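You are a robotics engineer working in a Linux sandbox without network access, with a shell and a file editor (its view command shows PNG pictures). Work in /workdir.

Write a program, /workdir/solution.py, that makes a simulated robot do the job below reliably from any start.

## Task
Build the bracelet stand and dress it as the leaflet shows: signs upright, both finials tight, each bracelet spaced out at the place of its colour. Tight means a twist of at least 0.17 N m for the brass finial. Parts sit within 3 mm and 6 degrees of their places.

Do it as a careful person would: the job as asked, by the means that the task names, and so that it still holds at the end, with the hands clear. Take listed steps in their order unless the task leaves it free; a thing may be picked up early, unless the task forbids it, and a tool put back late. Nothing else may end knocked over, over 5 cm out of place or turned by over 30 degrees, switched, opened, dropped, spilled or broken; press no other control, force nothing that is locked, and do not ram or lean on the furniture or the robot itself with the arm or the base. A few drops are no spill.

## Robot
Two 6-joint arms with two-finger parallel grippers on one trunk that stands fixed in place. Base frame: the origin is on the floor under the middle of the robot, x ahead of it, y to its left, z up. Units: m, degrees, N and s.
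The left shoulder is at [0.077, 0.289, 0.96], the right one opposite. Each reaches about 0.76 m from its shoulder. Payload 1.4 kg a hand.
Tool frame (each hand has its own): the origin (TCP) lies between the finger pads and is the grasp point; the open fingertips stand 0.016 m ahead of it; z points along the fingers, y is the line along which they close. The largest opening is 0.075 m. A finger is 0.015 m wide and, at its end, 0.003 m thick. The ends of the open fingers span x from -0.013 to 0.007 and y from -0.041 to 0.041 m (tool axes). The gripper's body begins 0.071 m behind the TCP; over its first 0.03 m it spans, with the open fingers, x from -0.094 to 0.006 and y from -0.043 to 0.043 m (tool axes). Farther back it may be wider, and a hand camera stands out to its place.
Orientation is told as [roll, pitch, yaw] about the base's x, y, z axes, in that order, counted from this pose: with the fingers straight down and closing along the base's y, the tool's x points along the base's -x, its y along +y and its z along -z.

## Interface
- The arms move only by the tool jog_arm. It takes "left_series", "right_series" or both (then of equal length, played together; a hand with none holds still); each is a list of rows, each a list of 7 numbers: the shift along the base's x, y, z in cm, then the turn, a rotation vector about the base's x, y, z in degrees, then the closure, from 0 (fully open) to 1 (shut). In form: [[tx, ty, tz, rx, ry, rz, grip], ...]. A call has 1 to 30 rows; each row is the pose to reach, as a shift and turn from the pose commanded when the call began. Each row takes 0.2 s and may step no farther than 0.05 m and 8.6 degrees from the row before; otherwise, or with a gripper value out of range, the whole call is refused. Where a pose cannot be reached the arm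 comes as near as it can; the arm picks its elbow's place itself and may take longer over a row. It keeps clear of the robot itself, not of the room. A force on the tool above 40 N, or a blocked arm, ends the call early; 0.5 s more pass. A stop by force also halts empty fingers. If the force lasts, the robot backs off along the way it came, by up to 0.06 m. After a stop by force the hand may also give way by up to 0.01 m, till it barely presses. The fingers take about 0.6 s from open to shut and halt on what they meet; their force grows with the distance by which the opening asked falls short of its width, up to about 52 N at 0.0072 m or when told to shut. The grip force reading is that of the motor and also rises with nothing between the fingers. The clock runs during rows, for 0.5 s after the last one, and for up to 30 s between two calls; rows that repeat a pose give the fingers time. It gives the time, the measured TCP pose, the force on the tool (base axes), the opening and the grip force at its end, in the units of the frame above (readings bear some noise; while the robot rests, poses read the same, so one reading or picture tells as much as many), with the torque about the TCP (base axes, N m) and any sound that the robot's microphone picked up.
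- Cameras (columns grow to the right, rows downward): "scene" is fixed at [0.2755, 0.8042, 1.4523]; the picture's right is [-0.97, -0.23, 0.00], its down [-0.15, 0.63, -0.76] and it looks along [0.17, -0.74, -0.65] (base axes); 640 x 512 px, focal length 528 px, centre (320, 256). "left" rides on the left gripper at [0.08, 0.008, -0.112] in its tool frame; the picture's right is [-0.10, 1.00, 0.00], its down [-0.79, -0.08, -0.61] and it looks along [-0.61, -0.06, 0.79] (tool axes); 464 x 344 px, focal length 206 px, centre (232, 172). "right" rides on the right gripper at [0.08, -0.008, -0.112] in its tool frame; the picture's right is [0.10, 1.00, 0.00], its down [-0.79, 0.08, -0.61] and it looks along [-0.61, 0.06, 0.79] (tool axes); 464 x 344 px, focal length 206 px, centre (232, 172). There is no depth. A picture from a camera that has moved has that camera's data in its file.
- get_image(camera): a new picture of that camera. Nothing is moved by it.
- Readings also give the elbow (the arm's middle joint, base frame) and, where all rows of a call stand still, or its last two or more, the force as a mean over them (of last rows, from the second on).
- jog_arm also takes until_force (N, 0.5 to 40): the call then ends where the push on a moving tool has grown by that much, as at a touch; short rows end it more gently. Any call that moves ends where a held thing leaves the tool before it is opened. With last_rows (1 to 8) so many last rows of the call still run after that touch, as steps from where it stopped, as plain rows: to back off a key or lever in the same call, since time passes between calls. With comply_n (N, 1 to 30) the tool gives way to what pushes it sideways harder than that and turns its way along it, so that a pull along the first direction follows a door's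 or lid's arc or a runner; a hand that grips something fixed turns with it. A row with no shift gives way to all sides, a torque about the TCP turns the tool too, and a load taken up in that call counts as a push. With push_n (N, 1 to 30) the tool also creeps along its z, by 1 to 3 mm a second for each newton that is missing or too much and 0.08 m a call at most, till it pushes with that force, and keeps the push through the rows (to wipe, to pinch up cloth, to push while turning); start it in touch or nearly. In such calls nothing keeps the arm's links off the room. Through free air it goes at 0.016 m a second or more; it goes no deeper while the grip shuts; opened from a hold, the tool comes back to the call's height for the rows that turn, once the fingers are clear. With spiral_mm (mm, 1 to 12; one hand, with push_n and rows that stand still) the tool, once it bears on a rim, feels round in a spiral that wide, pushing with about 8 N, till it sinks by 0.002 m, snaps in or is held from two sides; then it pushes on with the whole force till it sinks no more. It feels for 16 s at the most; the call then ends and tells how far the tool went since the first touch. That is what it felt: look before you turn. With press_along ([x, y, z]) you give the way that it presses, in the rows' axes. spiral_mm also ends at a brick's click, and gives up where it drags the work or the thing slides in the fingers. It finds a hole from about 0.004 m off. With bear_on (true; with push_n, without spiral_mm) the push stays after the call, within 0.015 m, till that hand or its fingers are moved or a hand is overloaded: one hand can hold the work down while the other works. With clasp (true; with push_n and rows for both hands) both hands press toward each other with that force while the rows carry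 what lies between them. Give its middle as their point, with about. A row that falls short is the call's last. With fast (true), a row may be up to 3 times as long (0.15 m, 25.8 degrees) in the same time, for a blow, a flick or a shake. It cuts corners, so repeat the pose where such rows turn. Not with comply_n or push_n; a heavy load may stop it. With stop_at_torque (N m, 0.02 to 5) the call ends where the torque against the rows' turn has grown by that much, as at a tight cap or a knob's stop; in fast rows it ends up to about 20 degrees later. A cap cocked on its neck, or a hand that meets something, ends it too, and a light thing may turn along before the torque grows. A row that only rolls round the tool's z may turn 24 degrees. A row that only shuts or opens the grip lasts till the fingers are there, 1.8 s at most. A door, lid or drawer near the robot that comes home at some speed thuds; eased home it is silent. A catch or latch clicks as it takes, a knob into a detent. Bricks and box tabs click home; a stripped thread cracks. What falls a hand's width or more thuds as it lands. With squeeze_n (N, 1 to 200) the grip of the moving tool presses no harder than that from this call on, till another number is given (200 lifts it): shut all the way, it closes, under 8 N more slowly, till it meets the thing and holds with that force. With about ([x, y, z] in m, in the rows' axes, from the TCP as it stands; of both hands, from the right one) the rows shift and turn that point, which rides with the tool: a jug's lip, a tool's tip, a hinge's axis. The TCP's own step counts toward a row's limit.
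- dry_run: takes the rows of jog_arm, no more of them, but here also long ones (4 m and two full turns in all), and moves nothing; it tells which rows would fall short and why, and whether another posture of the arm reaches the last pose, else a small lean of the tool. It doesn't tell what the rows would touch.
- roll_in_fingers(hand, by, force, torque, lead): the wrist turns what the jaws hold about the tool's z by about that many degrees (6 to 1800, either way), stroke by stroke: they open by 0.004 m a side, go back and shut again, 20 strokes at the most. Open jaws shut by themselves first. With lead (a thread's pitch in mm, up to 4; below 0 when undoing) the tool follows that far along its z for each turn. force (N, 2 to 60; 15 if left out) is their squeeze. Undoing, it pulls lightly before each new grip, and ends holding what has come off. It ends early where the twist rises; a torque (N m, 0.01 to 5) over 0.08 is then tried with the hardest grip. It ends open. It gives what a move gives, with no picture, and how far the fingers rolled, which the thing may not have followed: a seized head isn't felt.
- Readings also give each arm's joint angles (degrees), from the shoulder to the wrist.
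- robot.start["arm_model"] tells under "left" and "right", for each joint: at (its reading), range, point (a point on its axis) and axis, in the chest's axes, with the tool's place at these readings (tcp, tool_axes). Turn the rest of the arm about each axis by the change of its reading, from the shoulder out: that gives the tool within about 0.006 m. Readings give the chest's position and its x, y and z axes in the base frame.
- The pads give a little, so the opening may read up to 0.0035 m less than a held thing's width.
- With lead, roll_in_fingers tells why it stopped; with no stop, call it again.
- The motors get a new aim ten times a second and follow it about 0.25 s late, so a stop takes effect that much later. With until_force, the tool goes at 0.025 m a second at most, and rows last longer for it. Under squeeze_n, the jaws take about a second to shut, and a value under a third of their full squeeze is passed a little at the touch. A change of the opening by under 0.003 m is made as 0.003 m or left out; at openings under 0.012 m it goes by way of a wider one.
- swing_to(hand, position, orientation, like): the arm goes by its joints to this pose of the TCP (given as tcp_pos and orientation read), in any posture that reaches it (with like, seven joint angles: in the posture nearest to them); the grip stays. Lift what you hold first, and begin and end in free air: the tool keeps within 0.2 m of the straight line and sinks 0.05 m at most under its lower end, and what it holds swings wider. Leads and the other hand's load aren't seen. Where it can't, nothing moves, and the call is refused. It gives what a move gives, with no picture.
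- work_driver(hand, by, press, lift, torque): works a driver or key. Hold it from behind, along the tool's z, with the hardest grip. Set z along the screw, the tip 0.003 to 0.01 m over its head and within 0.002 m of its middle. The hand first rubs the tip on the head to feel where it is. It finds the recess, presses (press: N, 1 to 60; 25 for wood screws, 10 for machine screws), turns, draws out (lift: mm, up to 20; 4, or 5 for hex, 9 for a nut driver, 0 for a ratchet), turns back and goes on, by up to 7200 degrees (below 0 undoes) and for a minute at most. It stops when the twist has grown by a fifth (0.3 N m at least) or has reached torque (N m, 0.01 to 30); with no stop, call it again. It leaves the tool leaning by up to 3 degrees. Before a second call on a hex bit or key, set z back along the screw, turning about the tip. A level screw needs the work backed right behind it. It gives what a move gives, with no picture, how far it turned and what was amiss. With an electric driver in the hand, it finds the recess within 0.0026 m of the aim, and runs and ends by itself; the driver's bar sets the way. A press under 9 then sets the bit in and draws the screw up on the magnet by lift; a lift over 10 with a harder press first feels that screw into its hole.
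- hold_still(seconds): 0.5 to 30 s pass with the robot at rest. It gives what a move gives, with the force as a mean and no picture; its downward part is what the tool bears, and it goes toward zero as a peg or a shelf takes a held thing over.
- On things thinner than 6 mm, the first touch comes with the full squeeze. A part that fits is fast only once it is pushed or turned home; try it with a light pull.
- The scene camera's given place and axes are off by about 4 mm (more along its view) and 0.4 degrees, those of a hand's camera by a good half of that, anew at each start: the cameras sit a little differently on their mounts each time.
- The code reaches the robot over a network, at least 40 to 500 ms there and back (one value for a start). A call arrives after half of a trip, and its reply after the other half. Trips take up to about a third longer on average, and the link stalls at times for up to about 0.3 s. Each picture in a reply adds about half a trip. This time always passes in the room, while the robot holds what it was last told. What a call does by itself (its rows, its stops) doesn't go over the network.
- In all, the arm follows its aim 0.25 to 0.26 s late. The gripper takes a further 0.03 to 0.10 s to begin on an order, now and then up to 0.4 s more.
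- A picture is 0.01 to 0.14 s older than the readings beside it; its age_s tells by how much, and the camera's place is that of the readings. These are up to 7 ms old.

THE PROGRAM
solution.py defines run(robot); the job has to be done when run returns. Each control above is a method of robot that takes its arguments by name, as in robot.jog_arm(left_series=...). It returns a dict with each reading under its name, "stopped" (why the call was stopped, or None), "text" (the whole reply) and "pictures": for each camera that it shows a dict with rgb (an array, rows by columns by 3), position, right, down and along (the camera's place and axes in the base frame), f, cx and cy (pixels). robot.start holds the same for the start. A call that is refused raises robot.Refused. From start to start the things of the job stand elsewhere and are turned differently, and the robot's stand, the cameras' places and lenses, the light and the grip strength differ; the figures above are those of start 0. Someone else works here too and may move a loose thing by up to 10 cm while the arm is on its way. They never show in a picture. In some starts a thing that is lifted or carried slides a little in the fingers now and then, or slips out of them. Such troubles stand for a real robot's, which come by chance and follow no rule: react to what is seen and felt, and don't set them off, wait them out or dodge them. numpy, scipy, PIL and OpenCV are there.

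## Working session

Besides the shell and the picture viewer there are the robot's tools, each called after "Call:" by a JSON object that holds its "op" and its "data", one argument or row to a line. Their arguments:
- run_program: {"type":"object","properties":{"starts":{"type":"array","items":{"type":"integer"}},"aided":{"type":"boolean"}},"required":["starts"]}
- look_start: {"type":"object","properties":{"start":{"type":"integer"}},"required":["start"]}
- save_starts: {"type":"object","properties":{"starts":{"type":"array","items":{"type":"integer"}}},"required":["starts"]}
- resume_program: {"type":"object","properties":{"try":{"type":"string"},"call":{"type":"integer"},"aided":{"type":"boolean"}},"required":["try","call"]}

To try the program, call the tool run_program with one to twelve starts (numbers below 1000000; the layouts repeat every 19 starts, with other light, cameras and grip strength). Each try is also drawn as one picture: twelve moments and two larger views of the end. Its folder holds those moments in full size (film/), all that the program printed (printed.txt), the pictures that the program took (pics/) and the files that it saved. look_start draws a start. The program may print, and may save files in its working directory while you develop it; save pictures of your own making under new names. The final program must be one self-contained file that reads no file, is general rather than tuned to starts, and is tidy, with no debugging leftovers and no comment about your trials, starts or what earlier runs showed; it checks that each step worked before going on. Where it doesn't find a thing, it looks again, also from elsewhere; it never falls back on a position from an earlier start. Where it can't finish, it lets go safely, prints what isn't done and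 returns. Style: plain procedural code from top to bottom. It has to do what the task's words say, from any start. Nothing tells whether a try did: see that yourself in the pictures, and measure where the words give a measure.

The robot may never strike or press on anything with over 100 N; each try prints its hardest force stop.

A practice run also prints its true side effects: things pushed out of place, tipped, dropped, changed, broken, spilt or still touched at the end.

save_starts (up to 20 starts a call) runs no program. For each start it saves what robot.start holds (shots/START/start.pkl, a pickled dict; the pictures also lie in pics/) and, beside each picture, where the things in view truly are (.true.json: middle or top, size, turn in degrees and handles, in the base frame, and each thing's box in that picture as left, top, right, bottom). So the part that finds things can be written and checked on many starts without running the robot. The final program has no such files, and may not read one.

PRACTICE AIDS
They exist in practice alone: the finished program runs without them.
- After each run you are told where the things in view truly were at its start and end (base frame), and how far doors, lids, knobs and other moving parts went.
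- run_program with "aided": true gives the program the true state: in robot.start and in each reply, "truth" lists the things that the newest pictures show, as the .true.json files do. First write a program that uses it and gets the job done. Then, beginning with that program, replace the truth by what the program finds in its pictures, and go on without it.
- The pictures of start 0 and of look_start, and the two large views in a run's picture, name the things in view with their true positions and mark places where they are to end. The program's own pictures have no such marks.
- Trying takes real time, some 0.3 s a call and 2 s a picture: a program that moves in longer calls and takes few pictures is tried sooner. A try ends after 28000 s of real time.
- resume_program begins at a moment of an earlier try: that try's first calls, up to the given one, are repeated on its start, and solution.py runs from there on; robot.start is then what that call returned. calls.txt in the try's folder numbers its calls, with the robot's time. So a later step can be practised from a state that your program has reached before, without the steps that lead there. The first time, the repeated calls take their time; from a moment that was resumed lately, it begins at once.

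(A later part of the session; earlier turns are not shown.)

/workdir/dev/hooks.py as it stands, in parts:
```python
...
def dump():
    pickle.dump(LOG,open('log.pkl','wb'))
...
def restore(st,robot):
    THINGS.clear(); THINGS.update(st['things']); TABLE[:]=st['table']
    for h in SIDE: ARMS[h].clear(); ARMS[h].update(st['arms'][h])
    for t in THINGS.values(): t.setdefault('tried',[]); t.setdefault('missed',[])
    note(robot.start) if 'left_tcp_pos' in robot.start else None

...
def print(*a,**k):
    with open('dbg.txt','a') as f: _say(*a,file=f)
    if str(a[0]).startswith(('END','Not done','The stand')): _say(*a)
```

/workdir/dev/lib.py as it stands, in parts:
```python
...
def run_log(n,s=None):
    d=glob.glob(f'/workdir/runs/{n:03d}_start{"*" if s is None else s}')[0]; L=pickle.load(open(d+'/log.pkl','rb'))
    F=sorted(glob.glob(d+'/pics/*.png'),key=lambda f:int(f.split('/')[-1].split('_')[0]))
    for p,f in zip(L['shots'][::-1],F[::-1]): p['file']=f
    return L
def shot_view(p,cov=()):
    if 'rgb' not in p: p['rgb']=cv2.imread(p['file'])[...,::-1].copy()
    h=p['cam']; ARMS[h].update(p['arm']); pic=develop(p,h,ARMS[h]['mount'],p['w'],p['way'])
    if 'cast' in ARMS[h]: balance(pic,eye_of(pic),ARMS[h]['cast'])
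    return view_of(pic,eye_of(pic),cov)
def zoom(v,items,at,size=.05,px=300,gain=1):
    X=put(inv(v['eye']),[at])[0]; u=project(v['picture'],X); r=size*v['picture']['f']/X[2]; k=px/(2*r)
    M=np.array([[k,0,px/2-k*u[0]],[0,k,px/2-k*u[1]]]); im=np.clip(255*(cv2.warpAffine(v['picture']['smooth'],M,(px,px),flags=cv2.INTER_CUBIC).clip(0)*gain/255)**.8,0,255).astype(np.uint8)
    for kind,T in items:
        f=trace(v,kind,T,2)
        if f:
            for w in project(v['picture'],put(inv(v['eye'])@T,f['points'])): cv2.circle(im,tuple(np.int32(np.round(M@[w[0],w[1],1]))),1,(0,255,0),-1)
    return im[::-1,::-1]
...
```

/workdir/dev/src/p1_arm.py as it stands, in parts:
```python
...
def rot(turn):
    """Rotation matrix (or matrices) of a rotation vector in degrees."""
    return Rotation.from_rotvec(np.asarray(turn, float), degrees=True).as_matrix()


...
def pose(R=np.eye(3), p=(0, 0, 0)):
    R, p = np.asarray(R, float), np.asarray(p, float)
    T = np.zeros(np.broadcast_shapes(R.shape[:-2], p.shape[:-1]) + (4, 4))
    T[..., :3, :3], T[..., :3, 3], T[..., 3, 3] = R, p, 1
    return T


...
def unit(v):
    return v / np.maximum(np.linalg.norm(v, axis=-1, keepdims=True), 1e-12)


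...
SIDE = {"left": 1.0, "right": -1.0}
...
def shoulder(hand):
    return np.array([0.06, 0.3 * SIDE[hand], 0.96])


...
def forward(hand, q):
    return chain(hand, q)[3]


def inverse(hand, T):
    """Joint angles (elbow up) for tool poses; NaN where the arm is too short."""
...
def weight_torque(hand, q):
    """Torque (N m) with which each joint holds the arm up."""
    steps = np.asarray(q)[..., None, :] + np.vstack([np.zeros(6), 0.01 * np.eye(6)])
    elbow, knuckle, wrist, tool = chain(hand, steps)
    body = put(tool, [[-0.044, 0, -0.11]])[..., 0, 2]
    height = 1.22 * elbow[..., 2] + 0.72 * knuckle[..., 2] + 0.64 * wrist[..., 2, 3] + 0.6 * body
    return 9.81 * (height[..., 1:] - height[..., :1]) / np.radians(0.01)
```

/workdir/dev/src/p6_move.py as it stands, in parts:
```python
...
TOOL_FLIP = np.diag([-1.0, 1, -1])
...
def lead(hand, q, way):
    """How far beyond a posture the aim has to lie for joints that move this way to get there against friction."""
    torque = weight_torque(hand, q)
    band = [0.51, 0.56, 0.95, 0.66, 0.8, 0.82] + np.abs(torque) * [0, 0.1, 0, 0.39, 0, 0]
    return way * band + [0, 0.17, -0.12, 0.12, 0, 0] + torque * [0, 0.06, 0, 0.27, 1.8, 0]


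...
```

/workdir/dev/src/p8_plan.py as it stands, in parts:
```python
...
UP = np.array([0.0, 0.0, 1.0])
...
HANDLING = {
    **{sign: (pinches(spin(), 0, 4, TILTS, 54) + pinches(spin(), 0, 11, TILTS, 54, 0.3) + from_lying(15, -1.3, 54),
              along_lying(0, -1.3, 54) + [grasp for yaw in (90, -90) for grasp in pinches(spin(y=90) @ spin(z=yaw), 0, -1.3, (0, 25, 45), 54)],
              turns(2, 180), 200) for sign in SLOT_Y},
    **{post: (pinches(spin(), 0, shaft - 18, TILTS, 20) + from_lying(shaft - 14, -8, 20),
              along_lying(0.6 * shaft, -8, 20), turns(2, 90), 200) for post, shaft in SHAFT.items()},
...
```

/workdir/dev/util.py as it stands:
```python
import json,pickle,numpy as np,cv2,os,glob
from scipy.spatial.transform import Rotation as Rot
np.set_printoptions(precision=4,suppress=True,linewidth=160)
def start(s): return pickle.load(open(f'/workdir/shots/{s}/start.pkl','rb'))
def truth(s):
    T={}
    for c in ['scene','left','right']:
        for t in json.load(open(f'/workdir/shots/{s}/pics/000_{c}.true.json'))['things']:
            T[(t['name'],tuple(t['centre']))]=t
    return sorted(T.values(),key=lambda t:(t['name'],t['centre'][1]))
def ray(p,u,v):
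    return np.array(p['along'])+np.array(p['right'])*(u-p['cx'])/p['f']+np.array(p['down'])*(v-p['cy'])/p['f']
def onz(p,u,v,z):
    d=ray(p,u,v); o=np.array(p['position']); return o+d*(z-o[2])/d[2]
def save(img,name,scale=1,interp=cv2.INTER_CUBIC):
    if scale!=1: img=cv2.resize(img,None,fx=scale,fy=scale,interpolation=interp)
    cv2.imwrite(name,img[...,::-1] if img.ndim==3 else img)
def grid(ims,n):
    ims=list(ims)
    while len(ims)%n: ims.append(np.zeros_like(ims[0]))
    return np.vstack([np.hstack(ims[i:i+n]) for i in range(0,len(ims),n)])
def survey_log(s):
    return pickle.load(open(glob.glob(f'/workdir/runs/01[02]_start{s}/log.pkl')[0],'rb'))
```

View /tmp/o.png

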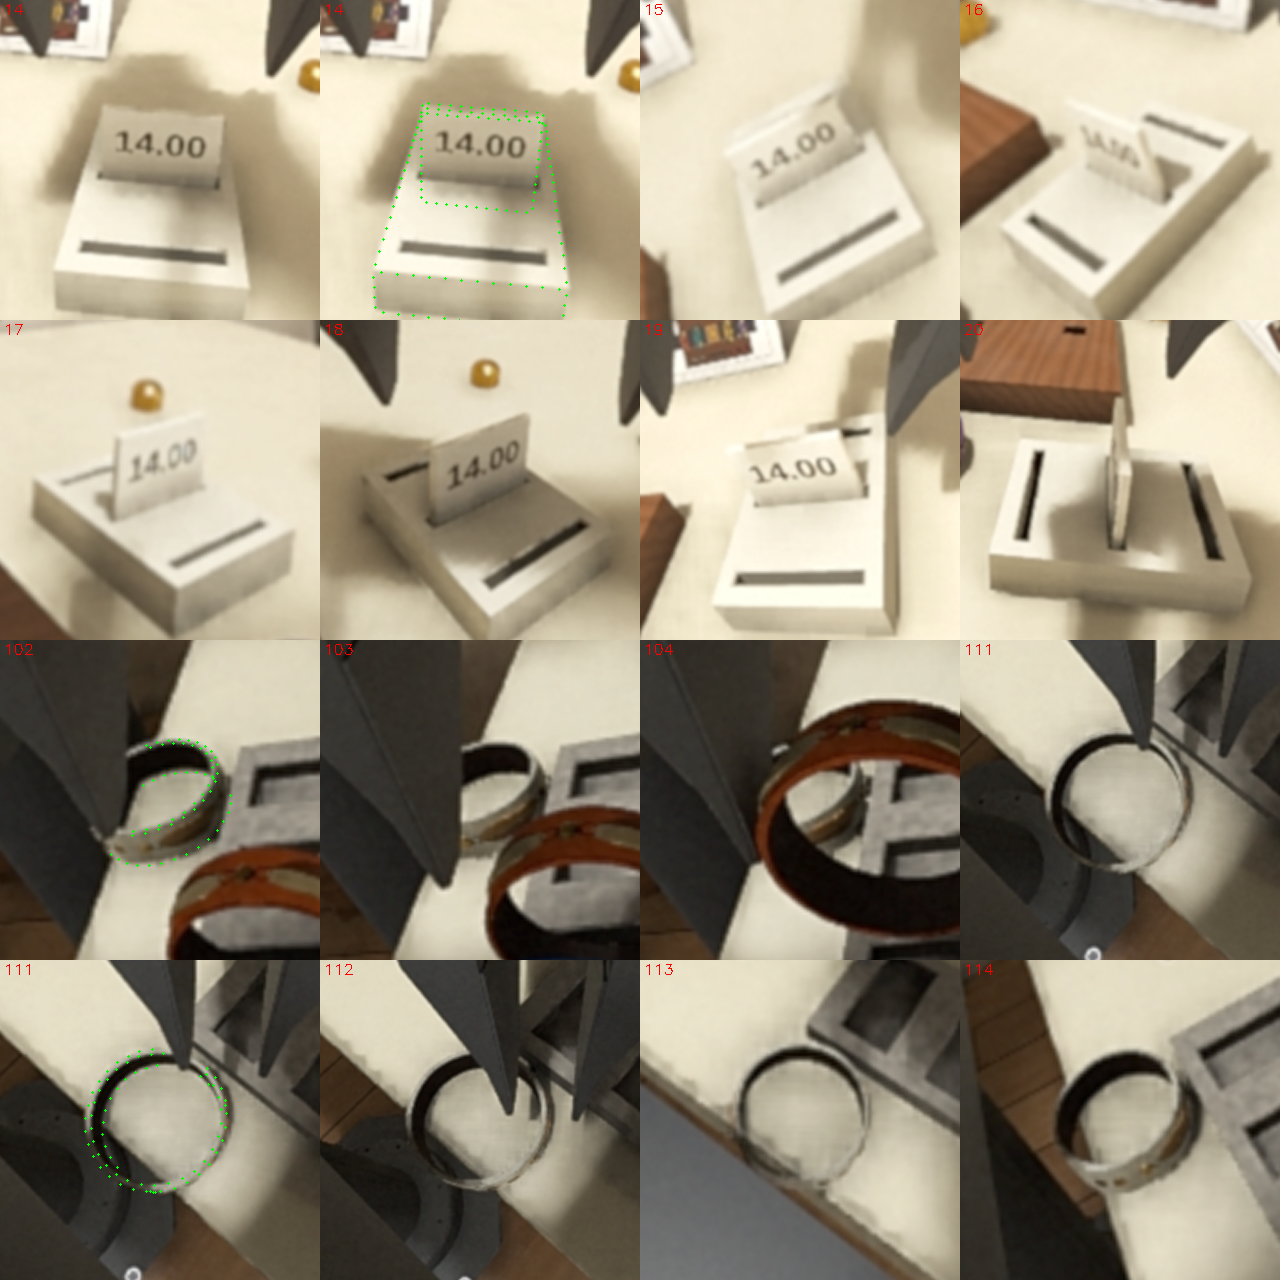

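```bash
cd /workdir/runs; awk '/step white/{f=1} f' 055_start14/dbg.txt | sed -n 22,90p | cut -c1-150
```

```text
  park white bracelet right 28 lying [0.389 -0.450]
  take white bracelet ('right', 28) [0.209 -0.224 0.750] tool z [-0.243 0.089 -0.966]
  seen [0.2 0.1 -0.1 -0.0 0.0 -0.2] 0.5424
  seen [0.4 0.1 -0.2 0.0 0.0 -0.0] 0.5909
  at [-2.6 -1.7 -2.4 -0.3 0.8 -0.1]
  width 0.0074 0.003
@ 42 step white bracelet call 768 shot 129 cpu 92
     fits lying 0.75 lying 0.73 leaning 0.73 caught 0.71
  candidate white bracelet 0.6834 caught [0.212 -0.225 0.749] -> 0.5055 lying [0.212 -0.225 0.750]
  FOUND white bracelet lying [0.212 -0.225 0.750] axes x [-0.002 0.001 -1.000] z [0.998 0.070 -0.002] TRUE off [162.8 129.0 82.9] yaw -84.0 tilt 120
  park white bracelet right 23 lying [0.389 -0.250]
  take white bracelet ('right', 23) [0.212 -0.225 0.750] tool z [-0.247 -0.083 -0.966]
  seen [0.3 -0.1 -0.2 -0.0 0.0 0.1] 0.4988
  seen [0.2 0.1 -0.2 -0.0 -0.0 0.2] 0.5901
  at [-3.9 -1.4 -2.2 -0.4 0.7 -0.0]
  width 0.0077 0.003
@ 43 step white bracelet call 789 shot 137 cpu 101
     fits leaning 0.70 lying 0.70 lying 0.69 leaning 0.69
  candidate white bracelet 0.6753 lying [0.214 -0.227 0.750] -> 0.3787 lying [0.213 -0.227 0.750]
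     fits leaning 0.68 leaning 0.68 leaning 0.67 upright 0.47
  candidate white bracelet 0.4447 upright [0.124 -0.306 0.774] -> 0.6818 leaning [0.138 -0.318 0.780]
  FOUND white bracelet leaning [0.138 -0.318 0.780] axes x [0.902 0.003 -0.431] z [0.248 -0.822 0.512] TRUE off [236.8 221.5 53.3] yaw -84.0 tilt 120
white bracelet: the white bracelet is out of reach
@ 44 step white bracelet call 801 shot 143 cpu 108
white bracelet: the white bracelet is out of reach
@ 45 step white bracelet call 801 shot 143 cpu 111
white bracelet: the white bracelet is out of reach
@ 46 step white bracelet call 801 shot 143 cpu 114
white bracelet: the white bracelet is out of reach
@ 47 step white bracelet call 801 shot 143 cpu 117
white bracelet: the white bracelet is out of reach
@ 48 step white bracelet call 801 shot 143 cpu 120
white bracelet: the white bracelet is out of reach
@ 49 step white bracelet call 801 shot 143 cpu 123
white bracelet: the white bracelet is out of reach
@ 50 step white bracelet call 801 shot 143 cpu 126
white bracelet: the white bracelet is out of reach
@ 51 step white bracelet call 801 shot 143 cpu 129
white bracelet: the white bracelet is out of reach
@ 52 step white bracelet call 801 shot 143 cpu 132
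white bracelet: the white bracelet is out of reach
@ 53 step white bracelet call 801 shot 143 cpu 136
white bracelet: the white bracelet is out of reach
@ 54 step white bracelet call 801 shot 143 cpu 139
white bracelet: the white bracelet is out of reach
Not done: white bracelet, red bracelet, blue bracelet, green bracelet
END calls 802 cpu 142
```

```bash
cd /workdir/runs; grep -n "left the tool\|LOST" 055_start*/dbg.txt | cut -c1-190; echo; awk '/step green/{f=1} f' 055_start8/dbg.txt | head -30 | cut -c1-170;  grep -n "green" 055_start8/dbg.txt | head -5 | cut -c1-200
```

```text
055_start14/dbg.txt:305:finial: the left arm was stopped: stopped in row 9 (left hand): the held thing left the tool; the commanded pose is now the measured one
055_start14/dbg.txt:311:finial: the left arm was stopped: stopped in row 8 (left hand): the held thing left the tool; the commanded pose is now the measured one
055_start14/dbg.txt:317:finial: the left arm was stopped: stopped in row 8 (left hand): the held thing left the tool; the commanded pose is now the measured one
055_start17/dbg.txt:434:finial: the right arm was stopped: stopped in row 5 (right hand): the held thing left the tool; the commanded pose is now the measured one
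055_start3/dbg.txt:347:finial: the left arm was stopped: stopped in row 13 (left hand): the held thing left the tool; the commanded pose is now the measured one
055_start5/dbg.txt:354:finial: the right arm was stopped: stopped in row 9 (right hand): the held thing left the tool; the commanded pose is now the measured one
055_start5/dbg.txt:360:finial: the right arm was stopped: stopped in row 9 (right hand): the held thing left the tool; the commanded pose is now the measured one
055_start8/dbg.txt:18:base: the right arm was stopped: stopped in row 8 (right hand): the held thing left the tool; the commanded pose is now the measured one
055_start8/dbg.txt:28:base: the left arm was stopped: stopped in row 12 (left hand): the held thing left the tool; the commanded pose is now the measured one
055_start8/dbg.txt:37:base: the left arm was stopped: stopped in row 11 (left hand): the held thing left the tool; the commanded pose is now the measured one
055_start8/dbg.txt:57:base: the left arm was stopped: stopped in row 6 (left hand): the held thing left the tool; the commanded pose is now the measured one

@ 50 step green bracelet call 901 shot 166 cpu 104
  take green bracelet ('left', 13) [0.248 0.267 0.750] tool z [-0.087 -0.567 -0.819]
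  seen [-1.0 -1.5 -0.1 -0.1 0.0 -0.0] 0.6812
  seen [-0.4 -1.2 -0.2 -0.0 0.0 -0.0] 0.7376
  at [-4.0 -1.6 -0.0 -0.3 1.4 0.1]
  width 0 0.065
@ 51 step green bracelet call 913 shot 168 cpu 106
     fits leaning 0.33 upright 0.32 leaning 0.32 upright 0.32
  candidate green bracelet 0.3152 upright [0.113 0.269 0.771] -> -0.1265 upright [0.117 0.267 0.775]
     fits upright 0.35 leaning 0.34 upright 0.33 leaning 0.32
  candidate green bracelet 0.3027 upright [0.111 0.217 0.773] -> -0.1043 upright [0.115 0.207 0.773]
     fits upright 0.33 upright 0.32 leaning 0.31 leaning 0.30
  candidate green bracelet 0.2248 lying [0.148 0.301 0.750] -> -0.1222 upright [0.117 0.288 0.776]
     fits leaning 0.34 leaning 0.33 upright 0.26 leaning 0.24
  candidate green bracelet 0.2238 upright [0.368 0.115 0.775] -> -0.1139 leaning [0.359 0.115 0.767]
     fits leaning 0.29 leaning 0.28 upright 0.24 leaning 0.22
  candidate green bracelet 0.3 leaning [0.384 0.120 0.760] -> -0.2068 upright [0.370 0.117 0.774]
     fits leaning 0.55 leaning 0.53 leaning 0.44 upright 0.19
  candidate green bracelet 0.3 leaning [0.716 -0.180 0.760] -> -0.2525 leaning [0.754 -0.173 0.740]
     fits leaning 0.57 leaning 0.50 leaning 0.47 upright 0.15
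  candidate green bracelet 0.3 leaning [0.716 -0.112 0.760] -> -0.2823 leaning [0.765 -0.118 0.758]
the green bracelet is nowhere to be seen
Not done: green bracelet
END calls 1001 cpu 127
623:@ 50 step green bracelet call 901 shot 166 cpu 104
624:  take green bracelet ('left', 13) [0.248 0.267 0.750] tool z [-0.087 -0.567 -0.819]
629:@ 51 step green bracelet call 913 shot 168 cpu 106
631:  candidate green bracelet 0.3152 upright [0.113 0.269 0.771] -> -0.1265 upright [0.117 0.267 0.775]
633:  candidate green bracelet 0.3027 upright [0.111 0.217 0.773] -> -0.1043 upright [0.115 0.207 0.773]
```

```bash
cd /workdir/dev; export OMP_NUM_THREADS=1 OPENBLAS_NUM_THREADS=1; cat > t1.py <<'E'
from lib import *
L=run_log(55,8); ims=[]
P=L['shots'][166]['things']['green bracelet']['pose']
for i in (166,166,167,167,168,169):
    p=L['shots'][i]; v=shot_view(p)
    im=np.ascontiguousarray(zoom(v,[('bracelet',P)] if len(ims) in(0,2) else [],P[:3,3],.09,400)); cv2.putText(im,str(i),(3,14),0,.5,(255,0,0)); ims.append(im)
save(grid(ims,3),'/tmp/o.png')
for c in L['calls'][901:913]:
    if c[0]!='pic': r=c[2]; print(c[0],r['time_s'],r['left_tcp_pos'],r['left_width'],r['left_wrist_force'],[v for k,v in r.items() if 'sound' in k or 'heard' in k])
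    else: print(c)
print(L['calls'][909][2]['text'][-600:])
E
rm -f /tmp/o.png; python t1.py; sed -n 290,325p ../runs/055_start14/dbg.txt | cut -c1-120; sed -n 3,45p ../runs/055_start8/dbg.txt | cut -c1-100
```

```text
jog_arm 2416.8 [0.1723, 0.5204, 1.0493] 0.0751 [-0.2, 0.2, 0.5] []
jog_arm 2421.5 [0.1723, 0.5204, 1.0493] 0.0751 [-0.7, 0.3, 0.3] []
jog_arm 2422.9 [0.1723, 0.5204, 1.0493] 0.0751 [-0.2, -0.1, 0.6] []
jog_arm 2428.0 [0.2639, 0.3931, 0.9015] 0.0751 [0.5, 1.0, 2.4] []
jog_arm 2433.2 [0.2447, 0.2709, 0.8273] 0.0751 [-1.9, -0.7, -0.7] []
('pic', 'left')
jog_arm 2436.2 [0.2438, 0.2694, 0.7838] 0.0751 [-0.5, 0.0, -1.5] []
('pic', 'left')
jog_arm 2439.0 [0.2407, 0.2674, 0.7589] 0.0747 [-1.2, 1.0, 4.1] ['thud, thud']
jog_arm 2444.7 [0.2454, 0.2686, 0.7584] 0.0 [-1.4, -1.3, 1.4] []
jog_arm 2446.5 [0.2396, 0.2683, 0.7591] 0.0744 [-1.5, 2.7, 3.1] []
jog_arm 2449.5 [0.2475, 0.2685, 0.8288] 0.0747 [1.4, -0.1, -1.3] []
7
left_grasp_force: 0.1
left_joint angles: [-9.1, 16.1, 0.0, 149.9, 27.3, 55.4, -112.5]
left_elbow: [0.152, 0.315, 1.2142]
right_tcp_pos: [0.1704, -0.5197, 1.05]
right_orientation: [0.1, -10.1, -54.9]
right_wrist_force: [0.4, 0.7, -0.8]
right_torque: [-0.04, -0.01, 0.0]
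right_width: 0.0751
right_grasp_force: 0.0
right_joint angles: [-62.9, -3.3, 0.0, 90.7, 82.5, 88.5, -7.9]
right_elbow: [0.0619, -0.304, 1.224]
left joints allow a turn about the tool's z of: [0.0, -70.0]
chest position: [0.0, -0.0002, 0.96]
chest axes: [[1.0, 0.0, 0.0001], [0.0, 1.0, 0.0], [-0.0001, 0.0, 1.0]]
heard: thud, thud
     turn 3.958 [-2.6 0.0 4.4 -0.5 0.4 0.2] 0.06
     turn 4.222 [-1.0 -0.9 5.4 -0.5 -0.1 0.3] 0.09
     turn 4.486 [-1.6 -1.4 5.8 -0.5 0.1 0.1] 0.04
     turn 4.75 [-2.0 -0.6 5.9 -0.5 0.3 0.2] 0.06
     turn 4.882 [-1.2 -0.1 4.0 -0.4 -0.0 0.4] 0.06
     turn 5.014 [-1.7 -0.2 4.8 -0.2 0.2 0.4] 0.1
     turn 5.146 [-1.7 -0.9 4.4 -0.4 0.0 0.2] 0.07
     turn 5.278 [-1.8 -0.3 5.3 -0.2 0.4 0.3] 0.07
     turn 5.41 [-1.3 -1.1 5.3 -0.7 -0.1 0.2] 0.09
     turn 5.542 [-2.5 -1.2 5.7 -0.5 0.4 0.1] -0.01
     turn 5.674 [-1.1 -0.3 3.7 -0.4 -0.0 0.1] 0.04
     turn 5.806 [-0.4 -1.0 4.7 -0.2 0.3 0.4] 0.06
     turn 5.938 [-1.6 -0.6 3.3 -0.4 -0.0 0.3] 0.06
     turn 6.069 [-1.5 -0.0 3.7 -0.2 0.4 0.6] 0.12
     turn 6.201 [1.4 -0.8 4.3 -0.8 -0.3 2.3] 0.38
finial: the left arm was stopped: stopped in row 9 (left hand): the held thing left the tool; the commanded pose is now 
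@ 24 step finial call 509 shot 59 cpu 30
  tighten left [10.0 -37.5 -85.0]
  base [0.0 0.0 0.0 0.0 0.0 0.0] 0 0
  mate [1.9 -1.6 0.4 0.3 0.2 -0.0] 0.6673
     turn 6.465 [3.2 -0.3 2.5 -0.9 -0.5 2.7] 0.5
finial: the left arm was stopped: stopped in row 8 (left hand): the held thing left the tool; the commanded pose is now 
@ 25 step finial call 519 shot 60 cpu 31
  tighten left [10.0 -37.5 -85.0]
  base [0.0 0.0 0.0 0.0 0.0 0.0] 0 0
  mate [3.1 -1.5 1.2 0.0 0.2 -0.1] 0.7033
     turn 6.729 [2.5 -0.7 1.4 -0.7 -0.3 2.7] 0.48
finial: the left arm was stopped: stopped in row 8 (left hand): the held thing left the tool; the commanded pose is now 
@ 26 step finial call 529 shot 61 cpu 31
  tighten left [10.0 -37.5 -85.0]
  base [0.0 0.0 0.0 0.0 0.0 0.0] 0 0
  mate [2.6 -1.5 0.4 0.7 0.2 0.5] 0.6628
     turn 6.993 [2.2 0.5 1.4 -0.7 -0.2 2.8] 0.54
     turn 7.125 [-0.5 -1.2 1.7 -0.4 0.2 0.6] 0.18
     turn 7.257 [2.5 -0.2 3.9 -0.7 -0.3 2.6] 0.45
  base [0.1 -0.7 0.2 -0.0 -0.0 -0.1] 0.7692 10
  slide [0.5 0.0 179.9] [0.370 0.020 0.000] {'bar 1': 3, 'purple bracelet': 96}
  park purple bracelet right 11 lying [0.374 -0.500]
  take purple bracelet ('right', 11) [0.318 0.019 0.750] tool z [-0.001 0.001 -1.000]
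  seen [0.3 -0.3 -0.0 0.0 -0.0 0.2] 0.5625
  seen [-0.0 -0.0 -0.2 0.0 -0.0 0.2] 0.6031
  at [-0.2 -0.4 -1.1 -0.0 0.2 -0.2]
  width 0.0648 0.065
  hold [-0.8 -0.1 -0.4 -0.0 -0.0 0.0] 0.5723 0.3829 0.0648
  hold [0.0 -0.0 0.0 -0.0 -0.0 0.0] 0.6079 0.6079 0.0648
  down [-0.6 -0.3 -0.6 -0.1 0.1 -0.2]
  base [-0.951 0.914 0.048] 0.84
  at [0.0 1.1 -0.0 0.3 -0.1 0.1] right 0.0275 33 105
  width 0.0274 0.0275
  lag [-2.2 -6.3 -1.8 -0.7 1.0 0.3]
  lag [-4.4 1.4 -1.9 0.5 1.1 1.1]
base: the right arm was stopped: stopped in row 8 (right hand): the held thing left the tool; the co
     fits upright 0.84
  candidate base 0.8472 upright [0.503 0.059 0.754] -> 0.844 upright [0.503 0.059 0.754]
  FOUND base upright [0.503 0.059 0.754] axes x [-0.777 0.629 0.002] z [0.001 -0.001 1.000] TRUE off
@ 2 face call 52 shot 11 cpu 13
  slide [0.5 0.1 141.0] [0.370 0.020 0.000] {}
  base [-0.282 0.454 -0.102] 0.76
  at [-1.1 1.9 -0.8 0.5 0.1 0.2] left 0.0275 48 87
  width 0.0274 0.0275
  lag [-2.8 2.7 -0.7 0.1 0.3 1.1]
base: the left arm was stopped: stopped in row 12 (left hand): the held thing left the tool; the com
     fits upright 0.86
  candidate base 0.8466 upright [0.507 0.068 0.754] -> 0.8585 upright [0.507 0.069 0.754]
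  FOUND base upright [0.507 0.069 0.754] axes x [-0.395 0.919 -0.000] z [-0.003 -0.001 1.000] TRUE o
@ 3 face call 77 shot 18 cpu 17
  slide [0.5 0.1 113.3] [0.370 0.020 0.000] {}
  base [-0.527 -0.592 -0.089] 0.79
  at [1.5 -0.5 4.0 -0.4 -0.5 0.2] left 0.0635 78 78
  width 0.0633 0.0635
base: the left arm was stopped: stopped in row 11 (left hand): the held thing left the tool; the com
     fits upright 0.88
  candidate base 0.8713 upright [0.501 0.070 0.754] -> 0.8752 upright [0.501 0.070 0.754]
  FOUND base upright [0.501 0.070 0.754] axes x [-0.340 0.940 0.001] z [0.000 -0.001 1.000] TRUE off
@ 4 face call 101 shot 25 cpu 22
  slide [0.5 0.1 109.9] [0.370 0.020 0.000] {'bar 1': 11, 'teal bracelet': 0}
  park bar 1 right 4 upright [0.499 -0.325]
  take bar 1 ('right', 4) [0.465 -0.223 0.763] tool z [0.009 0.175 -0.985]
  seen [-0.5 0.6 0.1 -0.0 -0.0 -0.0] 0.6791
```

View /tmp/o.png

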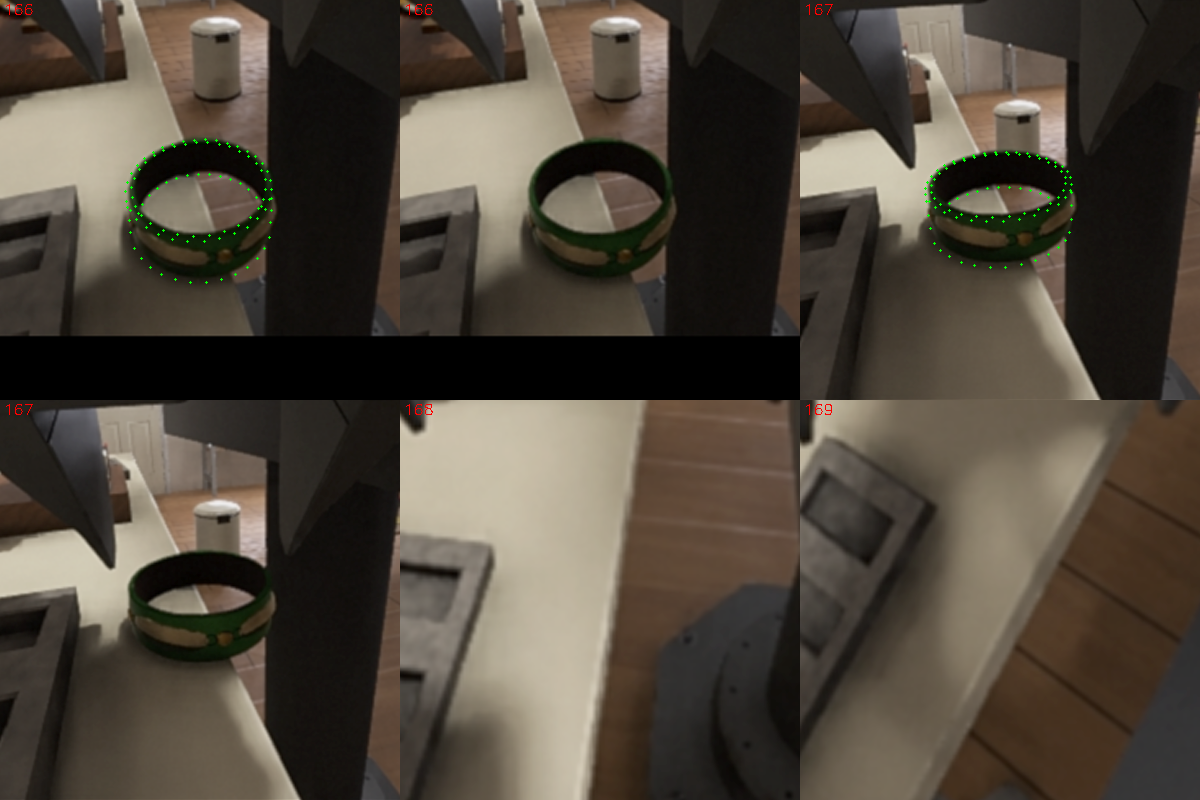

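```bash
cd /workdir/dev; export OMP_NUM_THREADS=1 OPENBLAS_NUM_THREADS=1; cat > t1.py <<'E'
from lib import *
W=pickle.load(open('worlds.pkl','rb'))
for s in sorted(W):
    st=W[s][2]; e=st['table'][0,0]
    o=[f"{n}:{t['rest']} {1000*(t['pose'][0,3]-e):.0f} (y {t['pose'][1,3]:.2f})" for n,t in st['things'].items() if t['kind'] in HANDLING and t['pose'][0,3]-e<.04]
    print(s,round(e,3),o)
# lead data
rows=[]
for s in (1,2,3,5,8,9,12,13,14,17):
    L=pickle.load(open(f'/workdir/runs/055_start{s}/log.pkl','rb')); prev=None
    for c in L['calls']:
        if c[0]=='pic': continue
        r=c[2]; q={h:inverse(h,pose(Rotation.from_euler("xyz", r[h+"_orientation"], degrees=True).as_matrix()@TOOL_FLIP, r[h+"_tcp_pos"])) for h in SIDE}
        if c[0]=='jog_arm' and prev is not None and not r['stopped'] and len(c[3])>5 and 'squeeze_n' not in c[1]:
            h=max(SIDE,key=lambda h:np.abs(q[h]-prev[h]).max()); S=np.array(c[3])
            if np.allclose(S[-2],S[-3]) and np.allclose(S[-3],S[-4]) and (r[h+'_grasp_force']<3) and r[h+'_width']>.02:
                T0=forward(h,c[4][h]); aims=inverse(h,pose(rot(S[:,3:6])@T0[:3,:3],T0[:3,3]+S[:,:3]/100))
                rows.append(dict(s=s,h=h,q0=prev[h],q=q[h],aims=aims))
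        prev=q
pickle.dump(rows,open('/tmp/leadrows.pkl','wb')); print(len(rows))
E
python t1.py; cat ../runs/055_start*/dbg.txt | awk '/^  take /{t=$0} /^  at /&&NF<9{print t, $0}' | python3 -c "
import sys,re,numpy as np
R=[]
for l in sys.stdin:
    b=re.findall(r'\[([^\]]*)\]',l); p=np.array(b[0].split(),float); e=np.array(b[2].split(),float); R.append(np.r_[p,e[:3]])
R=np.array(R); d=np.hypot(R[:,0]-.06,abs(R[:,1])-.3)
for a,b in ((0,.2),(.2,.27),(.27,.35),(.35,.45),(.45,.55),(.55,1)):
    m=(d>a)&(d<=b); print(a,b,m.sum(),R[m,3:].mean(0).round(1),R[m,3:].std(0).round(1),abs(R[m,3:5]).max(0))
"
```

```text
0 0.292 ['blue bracelet:lying 4 (y -0.47)', 'teal bracelet:lying 15 (y 0.16)', 'white bracelet:lying 17 (y -0.29)']
1 0.196 []
2 0.188 []
3 0.292 []
4 0.188 []
5 0.192 []
6 0.252 ['blue bracelet:lying 23 (y -0.27)']
7 0.196 []
8 0.244 ['green bracelet:lying 4 (y 0.27)', 'red bracelet:lying 20 (y 0.46)']
9 0.148 []
10 0.248 ['blue bracelet:lying 38 (y -0.49)', 'white bracelet:lying 22 (y -0.33)']
11 0.232 ['orange bracelet:lying 22 (y -0.27)', 'yellow bracelet:upright 29 (y 0.53)']
12 0.292 ['purple bracelet:lying 33 (y -0.05)', 'blue bracelet:lying 17 (y -0.31)']
13 0.244 ['green bracelet:lying 19 (y 0.41)']
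14 0.184 ['white bracelet:lying 18 (y -0.22)']
15 0.196 ['teal bracelet:lying 16 (y 0.18)']
16 0.228 []
17 0.292 []
18 0.248 []
1829
0 0.2 10 [-2.7 -0.4 -1.5] [0.8 1.3 1.1] [4.  2.3]
0.2 0.27 26 [-1.9 -0.1 -1.1] [1.9 1.5 1.1] [5.5 3.6]
0.27 0.35 39 [-1.2 -0.4 -0.7] [1.3 0.9 1. ] [5.1 2.2]
0.35 0.45 66 [-0.2 -0.1 -0.2] [1.1 1.  1.2] [3.4 2.7]
0.45 0.55 53 [0.3 0.  1. ] [1.3 0.9 1.6] [4.9 2.3]
0.55 1 27 [1.2 0.2 3.4] [0.7 1.1 1.2] [2.3 2.7]
```

```bash
cd /workdir/dev; export OMP_NUM_THREADS=1 OPENBLAS_NUM_THREADS=1; cat > t2.py <<'E'
from lib import *
R=pickle.load(open('/tmp/leadrows.pkl','rb'))
R=[r for r in R if np.isfinite(r['aims']).all() and np.isfinite(r['q']).all()]
q=np.array([r['q'] for r in R]); A=np.array([r['aims'][-2] for r in R]); way=np.sign(np.array([r['aims'][-2]-r['aims'][-1] for r in R]).round(2))
mv=np.array([r['q']-r['q0'] for r in R]); tau=np.array([weight_torque(r['h'],r['q']) for r in R]); S=np.array([r['s'] for r in R]); H=np.array([SIDE[r['h']] for r in R])
last=np.array([r['aims'][-2]-r['aims'][max(0,len(r['aims'])-9)] for r in R]); speed=np.array([r['aims'][-5]-r['aims'][-6] for r in R])
old=np.array([lead(r['h'],r['q'],w) for r,w in zip(R,way)]); d=A-q; res=d-old
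small=np.abs(mv).max(1)<25
np.set_printoptions(precision=2,suppress=True,linewidth=160)
for j in range(6):
    for nm,m in (('small',small&(np.abs(mv[:,j])>1.5)),('tiny',small&(np.abs(mv[:,j])<=1.5)&(way[:,j]!=0)),('large',~small&(np.abs(last[:,j])>1.5))):
        m=m&(np.abs(res[:,j])<2)
        w=way[m,j]; X=np.c_[w,w*np.abs(tau[m,j]),np.ones(m.sum()),tau[m,j]]
        c=np.linalg.lstsq(X,d[m,j],rcond=None)[0]
        a=np.radians(q[m]); X2=np.c_[X,np.sin(a[:,1]),np.sin(a[:,1]+a[:,2]),np.sin(a[:,1]+a[:,2]+a[:,3]),a[:,j]]
        c2=np.linalg.lstsq(X2,d[m,j],rcond=None)[0]
        print(j,nm,m.sum(),'old res mean %.2f way %.2f sd %.2f'%(res[m,j].mean(),(res[m,j]*w).mean(),res[m,j].std()),'fit',c,'sd %.2f'%(d[m,j]-X@c).std(),'more %.2f'%(d[m,j]-X2@c2).std(),c2[4:])
for j in (0,1,2,3):
    m=small&(np.abs(mv[:,j])>1.5)&(np.abs(res[:,j])<2)
    print(j,[ '%.2f/%.2f'%((res[k,j]*way[k,j]).mean(),res[k,j].mean()) for s in (1,2,3,5,8,9,12,17) for h in (1,-1) for k in [m&(S==s)&(H==h)]])
E
python t2.py
```

```text
0 small 240 old res mean -0.02 way 0.04 sd 0.14 fit [ 0.55  0.   -0.02  0.  ] sd 0.13 more 0.13 [-0.05  0.05 -0.02  0.03]
0 tiny 630 old res mean 0.00 way 0.05 sd 0.12 fit [0.56 0.   0.   0.  ] sd 0.11 more 0.11 [-0.07 -0.01  0.02  0.02]
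0 large 599 old res mean 0.01 way 0.05 sd 0.14 fit [0.56 0.   0.02 0.  ] sd 0.13 more 0.13 [-0.08 -0.01  0.    0.07]
1 small 857 old res mean 0.16 way 0.13 sd 0.29 fit [ 0.4   0.13 -0.15  0.01] sd 0.25 more 0.24 [-2.12 -0.69 -0.06  0.31]
1 tiny 78 old res mean 0.31 way 0.32 sd 0.34 fit [1.1  0.06 0.2  0.05] sd 0.32 more 0.25 [-5.25 -1.81 -0.02  2.77]
1 large 548 old res mean 0.21 way 0.21 sd 0.32 fit [ 0.28  0.14 -0.15  0.02] sd 0.29 more 0.28 [-1.04 -1.09 -0.37 -2.08]
2 small 756 old res mean -0.11 way 0.02 sd 0.37 fit [0.46 0.11 0.18 0.08] sd 0.36 more 0.36 [-0.99 -2.88 -0.7  -0.81]
2 tiny 173 old res mean -0.02 way -0.04 sd 0.37 fit [ 0.64  0.06 -0.01  0.03] sd 0.36 more 0.35 [-3.1  -8.95 -1.82 -2.3 ]
2 large 492 old res mean -0.06 way 0.05 sd 0.51 fit [0.32 0.13 0.09 0.05] sd 0.51 more 0.47 [ -5.97 -19.64  -3.72  -5.35]
3 small 876 old res mean -0.08 way 0.12 sd 0.35 fit [0.78 0.29 0.01 0.04] sd 0.32 more 0.32 [-0.02  0.67  1.95 -0.25]
3 tiny 55 old res mean -0.02 way 0.11 sd 0.42 fit [0.8  0.33 0.12 0.16] sd 0.40 more 0.32 [ 0.07  5.27 -2.76 -2.4 ]
3 large 480 old res mean 0.05 way 0.12 sd 0.35 fit [0.71 0.6  0.08 0.09] sd 0.33 more 0.32 [ 0.05  1.74 11.71 -0.77]
4 small 155 old res mean 0.01 way 0.05 sd 0.19 fit [ 0.84  0.79 -0.    0.7 ] sd 0.15 more 0.14 [-0.07  0.2  -0.12  0.22]
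4 tiny 477 old res mean -0.01 way 0.06 sd 0.18 fit [ 0.83  0.52 -0.01  0.96] sd 0.15 more 0.15 [-0.    0.13 -0.04 -0.09]
4 large 413 old res mean 0.00 way 0.07 sd 0.18 fit [0.89 0.27 0.02 1.2 ] sd 0.16 more 0.16 [0.02 0.01 0.12 0.73]
5 small 275 old res mean -0.00 way -0.04 sd 0.21 fit [ 7.78e-01  2.44e+09 -5.85e-03  1.99e+07] sd 0.20 more 0.20 [-0.01  0.29 -0.09  0.02]
5 tiny 493 old res mean -0.01 way -0.03 sd 0.19 fit [ 7.88e-01  2.74e+08 -1.12e-02 -1.59e+09] sd 0.19 more 0.19 [ 0.08  0.14 -0.05 -0.  ]
5 large 659 old res mean 0.06 way 0.17 sd 0.29 fit [ 9.85e-01  1.61e+09  4.95e-02 -3.52e+09] sd 0.24 more 0.23 [-0.04  0.19  0.03  0.11]
0 ['-0.05/-0.06', '0.03/-0.06', '0.12/-0.04', '0.06/0.17', '0.07/0.05', '0.14/0.05', '0.00/0.03', '0.01/0.01', '-0.06/-0.07', '-0.03/-0.03', '0.07/-0.01', '0.05/-0.08', '0.06/-0.02', '-0.03/0.01', '0.09/-0.12', '0.02/-0.01']
1 ['0.09/0.20', '0.13/0.14', '0.06/0.08', '0.14/0.21', '0.16/0.21', '0.22/0.11', '-0.06/0.05', '0.18/0.19', '0.12/0.03', '0.12/0.05', '0.14/0.20', '0.04/0.05', '0.14/0.28', '0.23/0.28', '0.24/0.31', '0.18/0.25']
2 ['0.01/-0.17', '0.10/-0.05', '0.12/0.11', '0.05/-0.17', '-0.02/-0.04', '0.15/-0.09', '0.10/-0.33', '-0.12/-0.17', '0.02/0.01', '-0.09/0.11', '0.04/-0.20', '-0.00/0.04', '0.11/-0.20', '0.09/-0.40', '0.00/-0.01', '0.03/-0.12']
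3 ['0.05/-0.12', '0.29/-0.10', '0.24/-0.29', '0.09/-0.14', '-0.08/0.07', '0.09/0.03', '-0.08/0.11', '0.15/-0.08', '0.27/-0.10', '0.16/-0.23', '0.17/-0.05', '0.16/-0.18', '0.28/-0.14', '-0.00/0.12', '0.04/-0.07', '0.21/-0.06']
```

```bash
cd /workdir/dev; export OMP_NUM_THREADS=1 OPENBLAS_NUM_THREADS=1; cat > t3.py <<'E'
from lib import *
R=pickle.load(open('/tmp/leadrows.pkl','rb'))
np.set_printoptions(precision=2,suppress=True,linewidth=160)
for r in R:
    h=r['h']; t=r['aims'][-1]
    if not np.isfinite(t).all(): r['mv']=np.full(3,9.); continue
    for _ in range(3): t=r['aims'][-1]-lead(h,t,0)
    r['t']=t; r['e']=1000*(forward(h,r['q'])-forward(h,t))[:3,3]; r['mv']=1000*(forward(h,t)-forward(h,r['q0']))[:3,3]
    p=forward(h,t)[:3,3]-shoulder(h); u=unit(p*[1,1,0]); r['F']=np.array([u,np.cross(UP,u),UP]); r['r']=np.hypot(*p[:2]); r['z']=p[2]+.96
P=[(a,b) for a,b in zip(R,R[1:]) if a['h']==b['h'] and np.abs(a['q']-b['q0']).max()<.05 and 35<np.linalg.norm(a['mv'])<52 and 20<np.linalg.norm(b['mv'])<38 and a['mv'][2]<-20 and b['mv'][2]<-12]
e1=np.array([a['F']@a['e'] for a,b in P]); e2=np.array([b['F']@b['e'] for a,b in P]); rr=np.array([b['r'] for a,b in P])
print(len(P),'rms e1',np.sqrt((e1**2).mean(0)),'e2',np.sqrt((e2**2).mean(0)),'e2-e1',np.sqrt(((e2-e1)**2).mean(0)),[np.polyfit(e1[:,k],e2[:,k],1) for k in range(3)])
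for lo,hi in ((0,.22),(.22,.3),(.3,.4),(.4,.5),(.5,1)):
    m=(rr>lo)&(rr<=hi); print(lo,m.sum(),e1[m].mean(0),e2[m].mean(0),(e2-e1)[m].std(0), 'joint', np.array([b['q']-b['t'] for a,b in P])[m].mean(0),np.array([b['t']-b['q0'] for a,b in P])[m].mean(0))
for a,b in P:
    if np.hypot(*b['e'][:2])>3.5: print(b['s'],b['q'].round(0),'mv',b['t']-b['q0'],'err',b['q']-b['t'],a['F']@a['e'],b['F']@b['e'])
E
python t3.py
```

```text
222 rms e1 [1.57 0.85 2.38] e2 [1.73 0.86 2.61] e2-e1 [1.69 0.76 1.21] [array([ 0.48, -0.21]), array([0.62, 0.06]), array([0.79, 0.64])]
0 15 [-2.19  0.27 -0.39] [-2.17  0.2   0.08] [2.36 0.59 1.04] joint [ 0.01  0.22 -0.    0.41  0.1   0.1 ] [-0.08  3.69  2.54 -6.8  -0.19  0.13]
0.22 28 [-1.81 -0.28  0.02] [-2.22 -0.08  0.66] [1.8  0.72 1.35] joint [ 0.02 -0.13  0.11  0.48 -0.01  0.11] [ 0.45  3.69  2.55 -7.09 -0.09  0.53]
0.3 58 [-0.78 -0.24  0.84] [-0.88 -0.17  1.03] [1.3  0.76 0.85] joint [-0.01 -0.19  0.07  0.25 -0.01  0.02] [ 0.09  3.85  1.53 -5.62 -0.    0.04]
0.4 71 [-0.04 -0.16  1.94] [-0.04  0.01  1.93] [1.99 0.74 1.28] joint [ 0.01 -0.29  0.05  0.12  0.    0.  ] [-0.02  3.4   1.32 -4.65 -0.01 -0.02]
0.5 50 [0.17 0.14 3.55] [0.86 0.17 4.18] [1.03 0.78 1.15] joint [ 0.03 -0.49  0.11 -0.    0.06 -0.02] [-0.23  5.83 -4.65 -1.01 -0.15 -0.2 ]
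1 [ 14.  17. 147.  21.  53. -98.] mv [  2.29   6.07   2.03 -10.17   0.07   2.65] err [-0.36 -0.16 -0.3   2.29 -0.31 -0.09] [-2.41  1.35  0.29] [-5.76  1.3   1.96]
2 [ 13.  25. 143.  -7.  49. -61.] mv [ 2.26  6.54  0.48 -9.24  1.12  2.66] err [-0.22 -0.52  0.17  1.42 -0.56  0.33] [-0.66 -0.8   0.29] [-4.82 -1.71  1.36]
2 [ 23.  19. 143.  17.  54. -89.] mv [ 2.27  6.03  1.62 -9.65 -0.05  2.72] err [-0.33 -0.38 -0.19  2.34 -0.03 -0.53] [-2.63 -0.39  0.09] [-6.16  0.2   1.76]
3 [-5. 63. 46. 51. 88. -9.] mv [ 0.2   5.3  -3.58 -1.22 -0.1   0.05] err [-0.08 -0.22 -0.6  -0.39  0.1   0.01] [1.26 0.5  3.01] [4.95 1.02 5.35]
5 [ 18.  21. 129.  39.  77. -72.] mv [ 1.55  3.47  3.08 -7.23 -0.16  1.53] err [-0.16 -0.31  0.34  0.59 -0.1   0.14] [-2.91  0.04  0.03] [-4.1  -0.38  0.99]
8 [  -9.   16.  150.   27.   55. -113.] mv [ 0.27  6.63  1.66 -8.95  0.03  0.35] err [ 0.18  0.07 -0.36  1.59 -0.12  0.29] [-1.61 -0.94 -2.02] [-3.77 -2.15  1.41]
12 [ -2.  26. 131.  23.  91.  -2.] mv [-0.19  5.28  0.89 -6.46 -0.04 -0.07] err [ 0.12 -0.03  0.2   0.52  0.05  0.1 ] [-2.81 -0.11 -0.8 ] [-3.66  0.36  0.1 ]
14 [ 47.  20. 143. -11.  64. -45.] mv [ 1.65  7.23 -0.4  -8.14  0.57  1.61] err [ 0.11 -0.6  -0.08  1.41 -0.26  0.62] [-2.96 -1.38 -1.17] [-3.12 -2.11  1.54]
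14 [ 23.  28. 133.  36.  94. -11.] mv [-0.62  4.02  2.55 -7.16 -0.2  -0.49] err [0.14 0.4  0.08 0.41 0.17 0.14] [-2.25 -0.28 -0.79] [-3.5  -0.37 -0.28]
14 [ 17.  29. 132.  36.  91.  -2.] mv [ 0.23  5.41  0.66 -6.52 -0.17 -0.06] err [0.04 0.26 0.38 0.11 0.16 0.12] [-2.45 -0.42 -0.54] [-4.12 -0.39 -0.65]
```

```bash
cd /workdir/dev; export OMP_NUM_THREADS=1 OPENBLAS_NUM_THREADS=1; cat >> t3.py <<'E'
print()
C=[r for r in R if 't' in r and 25<np.linalg.norm(r['mv'])<80 and (r['mv'][2]>20 or r['mv'][2]<-30)]
t=np.array([r['t'] for r in C]); e=np.array([r['q']-r['t'] for r in C]); mv=np.array([r['t']-r['q0'] for r in C]); tau=np.array([weight_torque(r['h'],r['t']) for r in C])
for j in (1,2,3):
    for sg in (-1,1):
        m=mv[:,j]*sg>1.5; qs=np.percentile(tau[m,j],[0,20,40,60,80,100])
        print(j,sg,m.sum(),['tau %.2f e %.2f sd %.2f'%(tau[k,j].mean(),np.median(e[k,j]),e[k,j].std()) for a,b in zip(qs,qs[1:]) for k in [m&(tau[:,j]>=a)&(tau[:,j]<=b)]])
E
python t3.py | tail -7; cat ../runs/055_start*/dbg.txt | grep "^@ .* hover" | awk '{print $4, ($5=="call"?"":$5)}' | sort | uniq -c
```

```text
1 -1 264 ['tau -10.55 e -0.10 sd 0.30', 'tau -9.58 e -0.06 sd 0.20', 'tau -8.91 e -0.10 sd 0.17', 'tau -8.28 e -0.06 sd 0.22', 'tau -6.73 e 0.05 sd 0.28']
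1 1 286 ['tau -12.16 e -0.56 sd 0.22', 'tau -10.96 e -0.38 sd 0.34', 'tau -9.63 e -0.32 sd 0.19', 'tau -8.27 e -0.20 sd 0.20', 'tau -6.20 e 0.02 sd 0.24']
2 -1 273 ['tau -5.38 e 0.23 sd 0.32', 'tau -5.19 e 0.39 sd 0.32', 'tau -5.04 e 0.14 sd 0.40', 'tau -4.82 e 0.08 sd 0.52', 'tau -4.25 e 0.04 sd 0.34']
2 1 240 ['tau -5.25 e 0.07 sd 0.46', 'tau -4.89 e 0.08 sd 0.37', 'tau -4.49 e 0.02 sd 0.29', 'tau -3.88 e 0.01 sd 0.29', 'tau -3.18 e 0.09 sd 0.23']
3 -1 300 ['tau -0.60 e -0.04 sd 0.33', 'tau -0.37 e 0.10 sd 0.35', 'tau -0.17 e 0.16 sd 0.30', 'tau 0.06 e 0.28 sd 0.27', 'tau 0.38 e 0.27 sd 0.30']
3 1 269 ['tau -0.65 e -0.18 sd 0.27', 'tau -0.46 e -0.12 sd 0.33', 'tau -0.34 e -0.14 sd 0.48', 'tau -0.19 e 0.03 sd 0.30', 'tau 0.07 e 0.09 sd 0.31']
     27 bar 
     11 black sign
      7 blue bracelet
     26 collar 
     11 cream sign
     23 finial 
      6 green bracelet
     11 orange bracelet
      9 purple bracelet
      7 red bracelet
     10 red sign
     12 short post
      9 tall post
      9 teal bracelet
      8 white bracelet
      9 yellow bracelet
```

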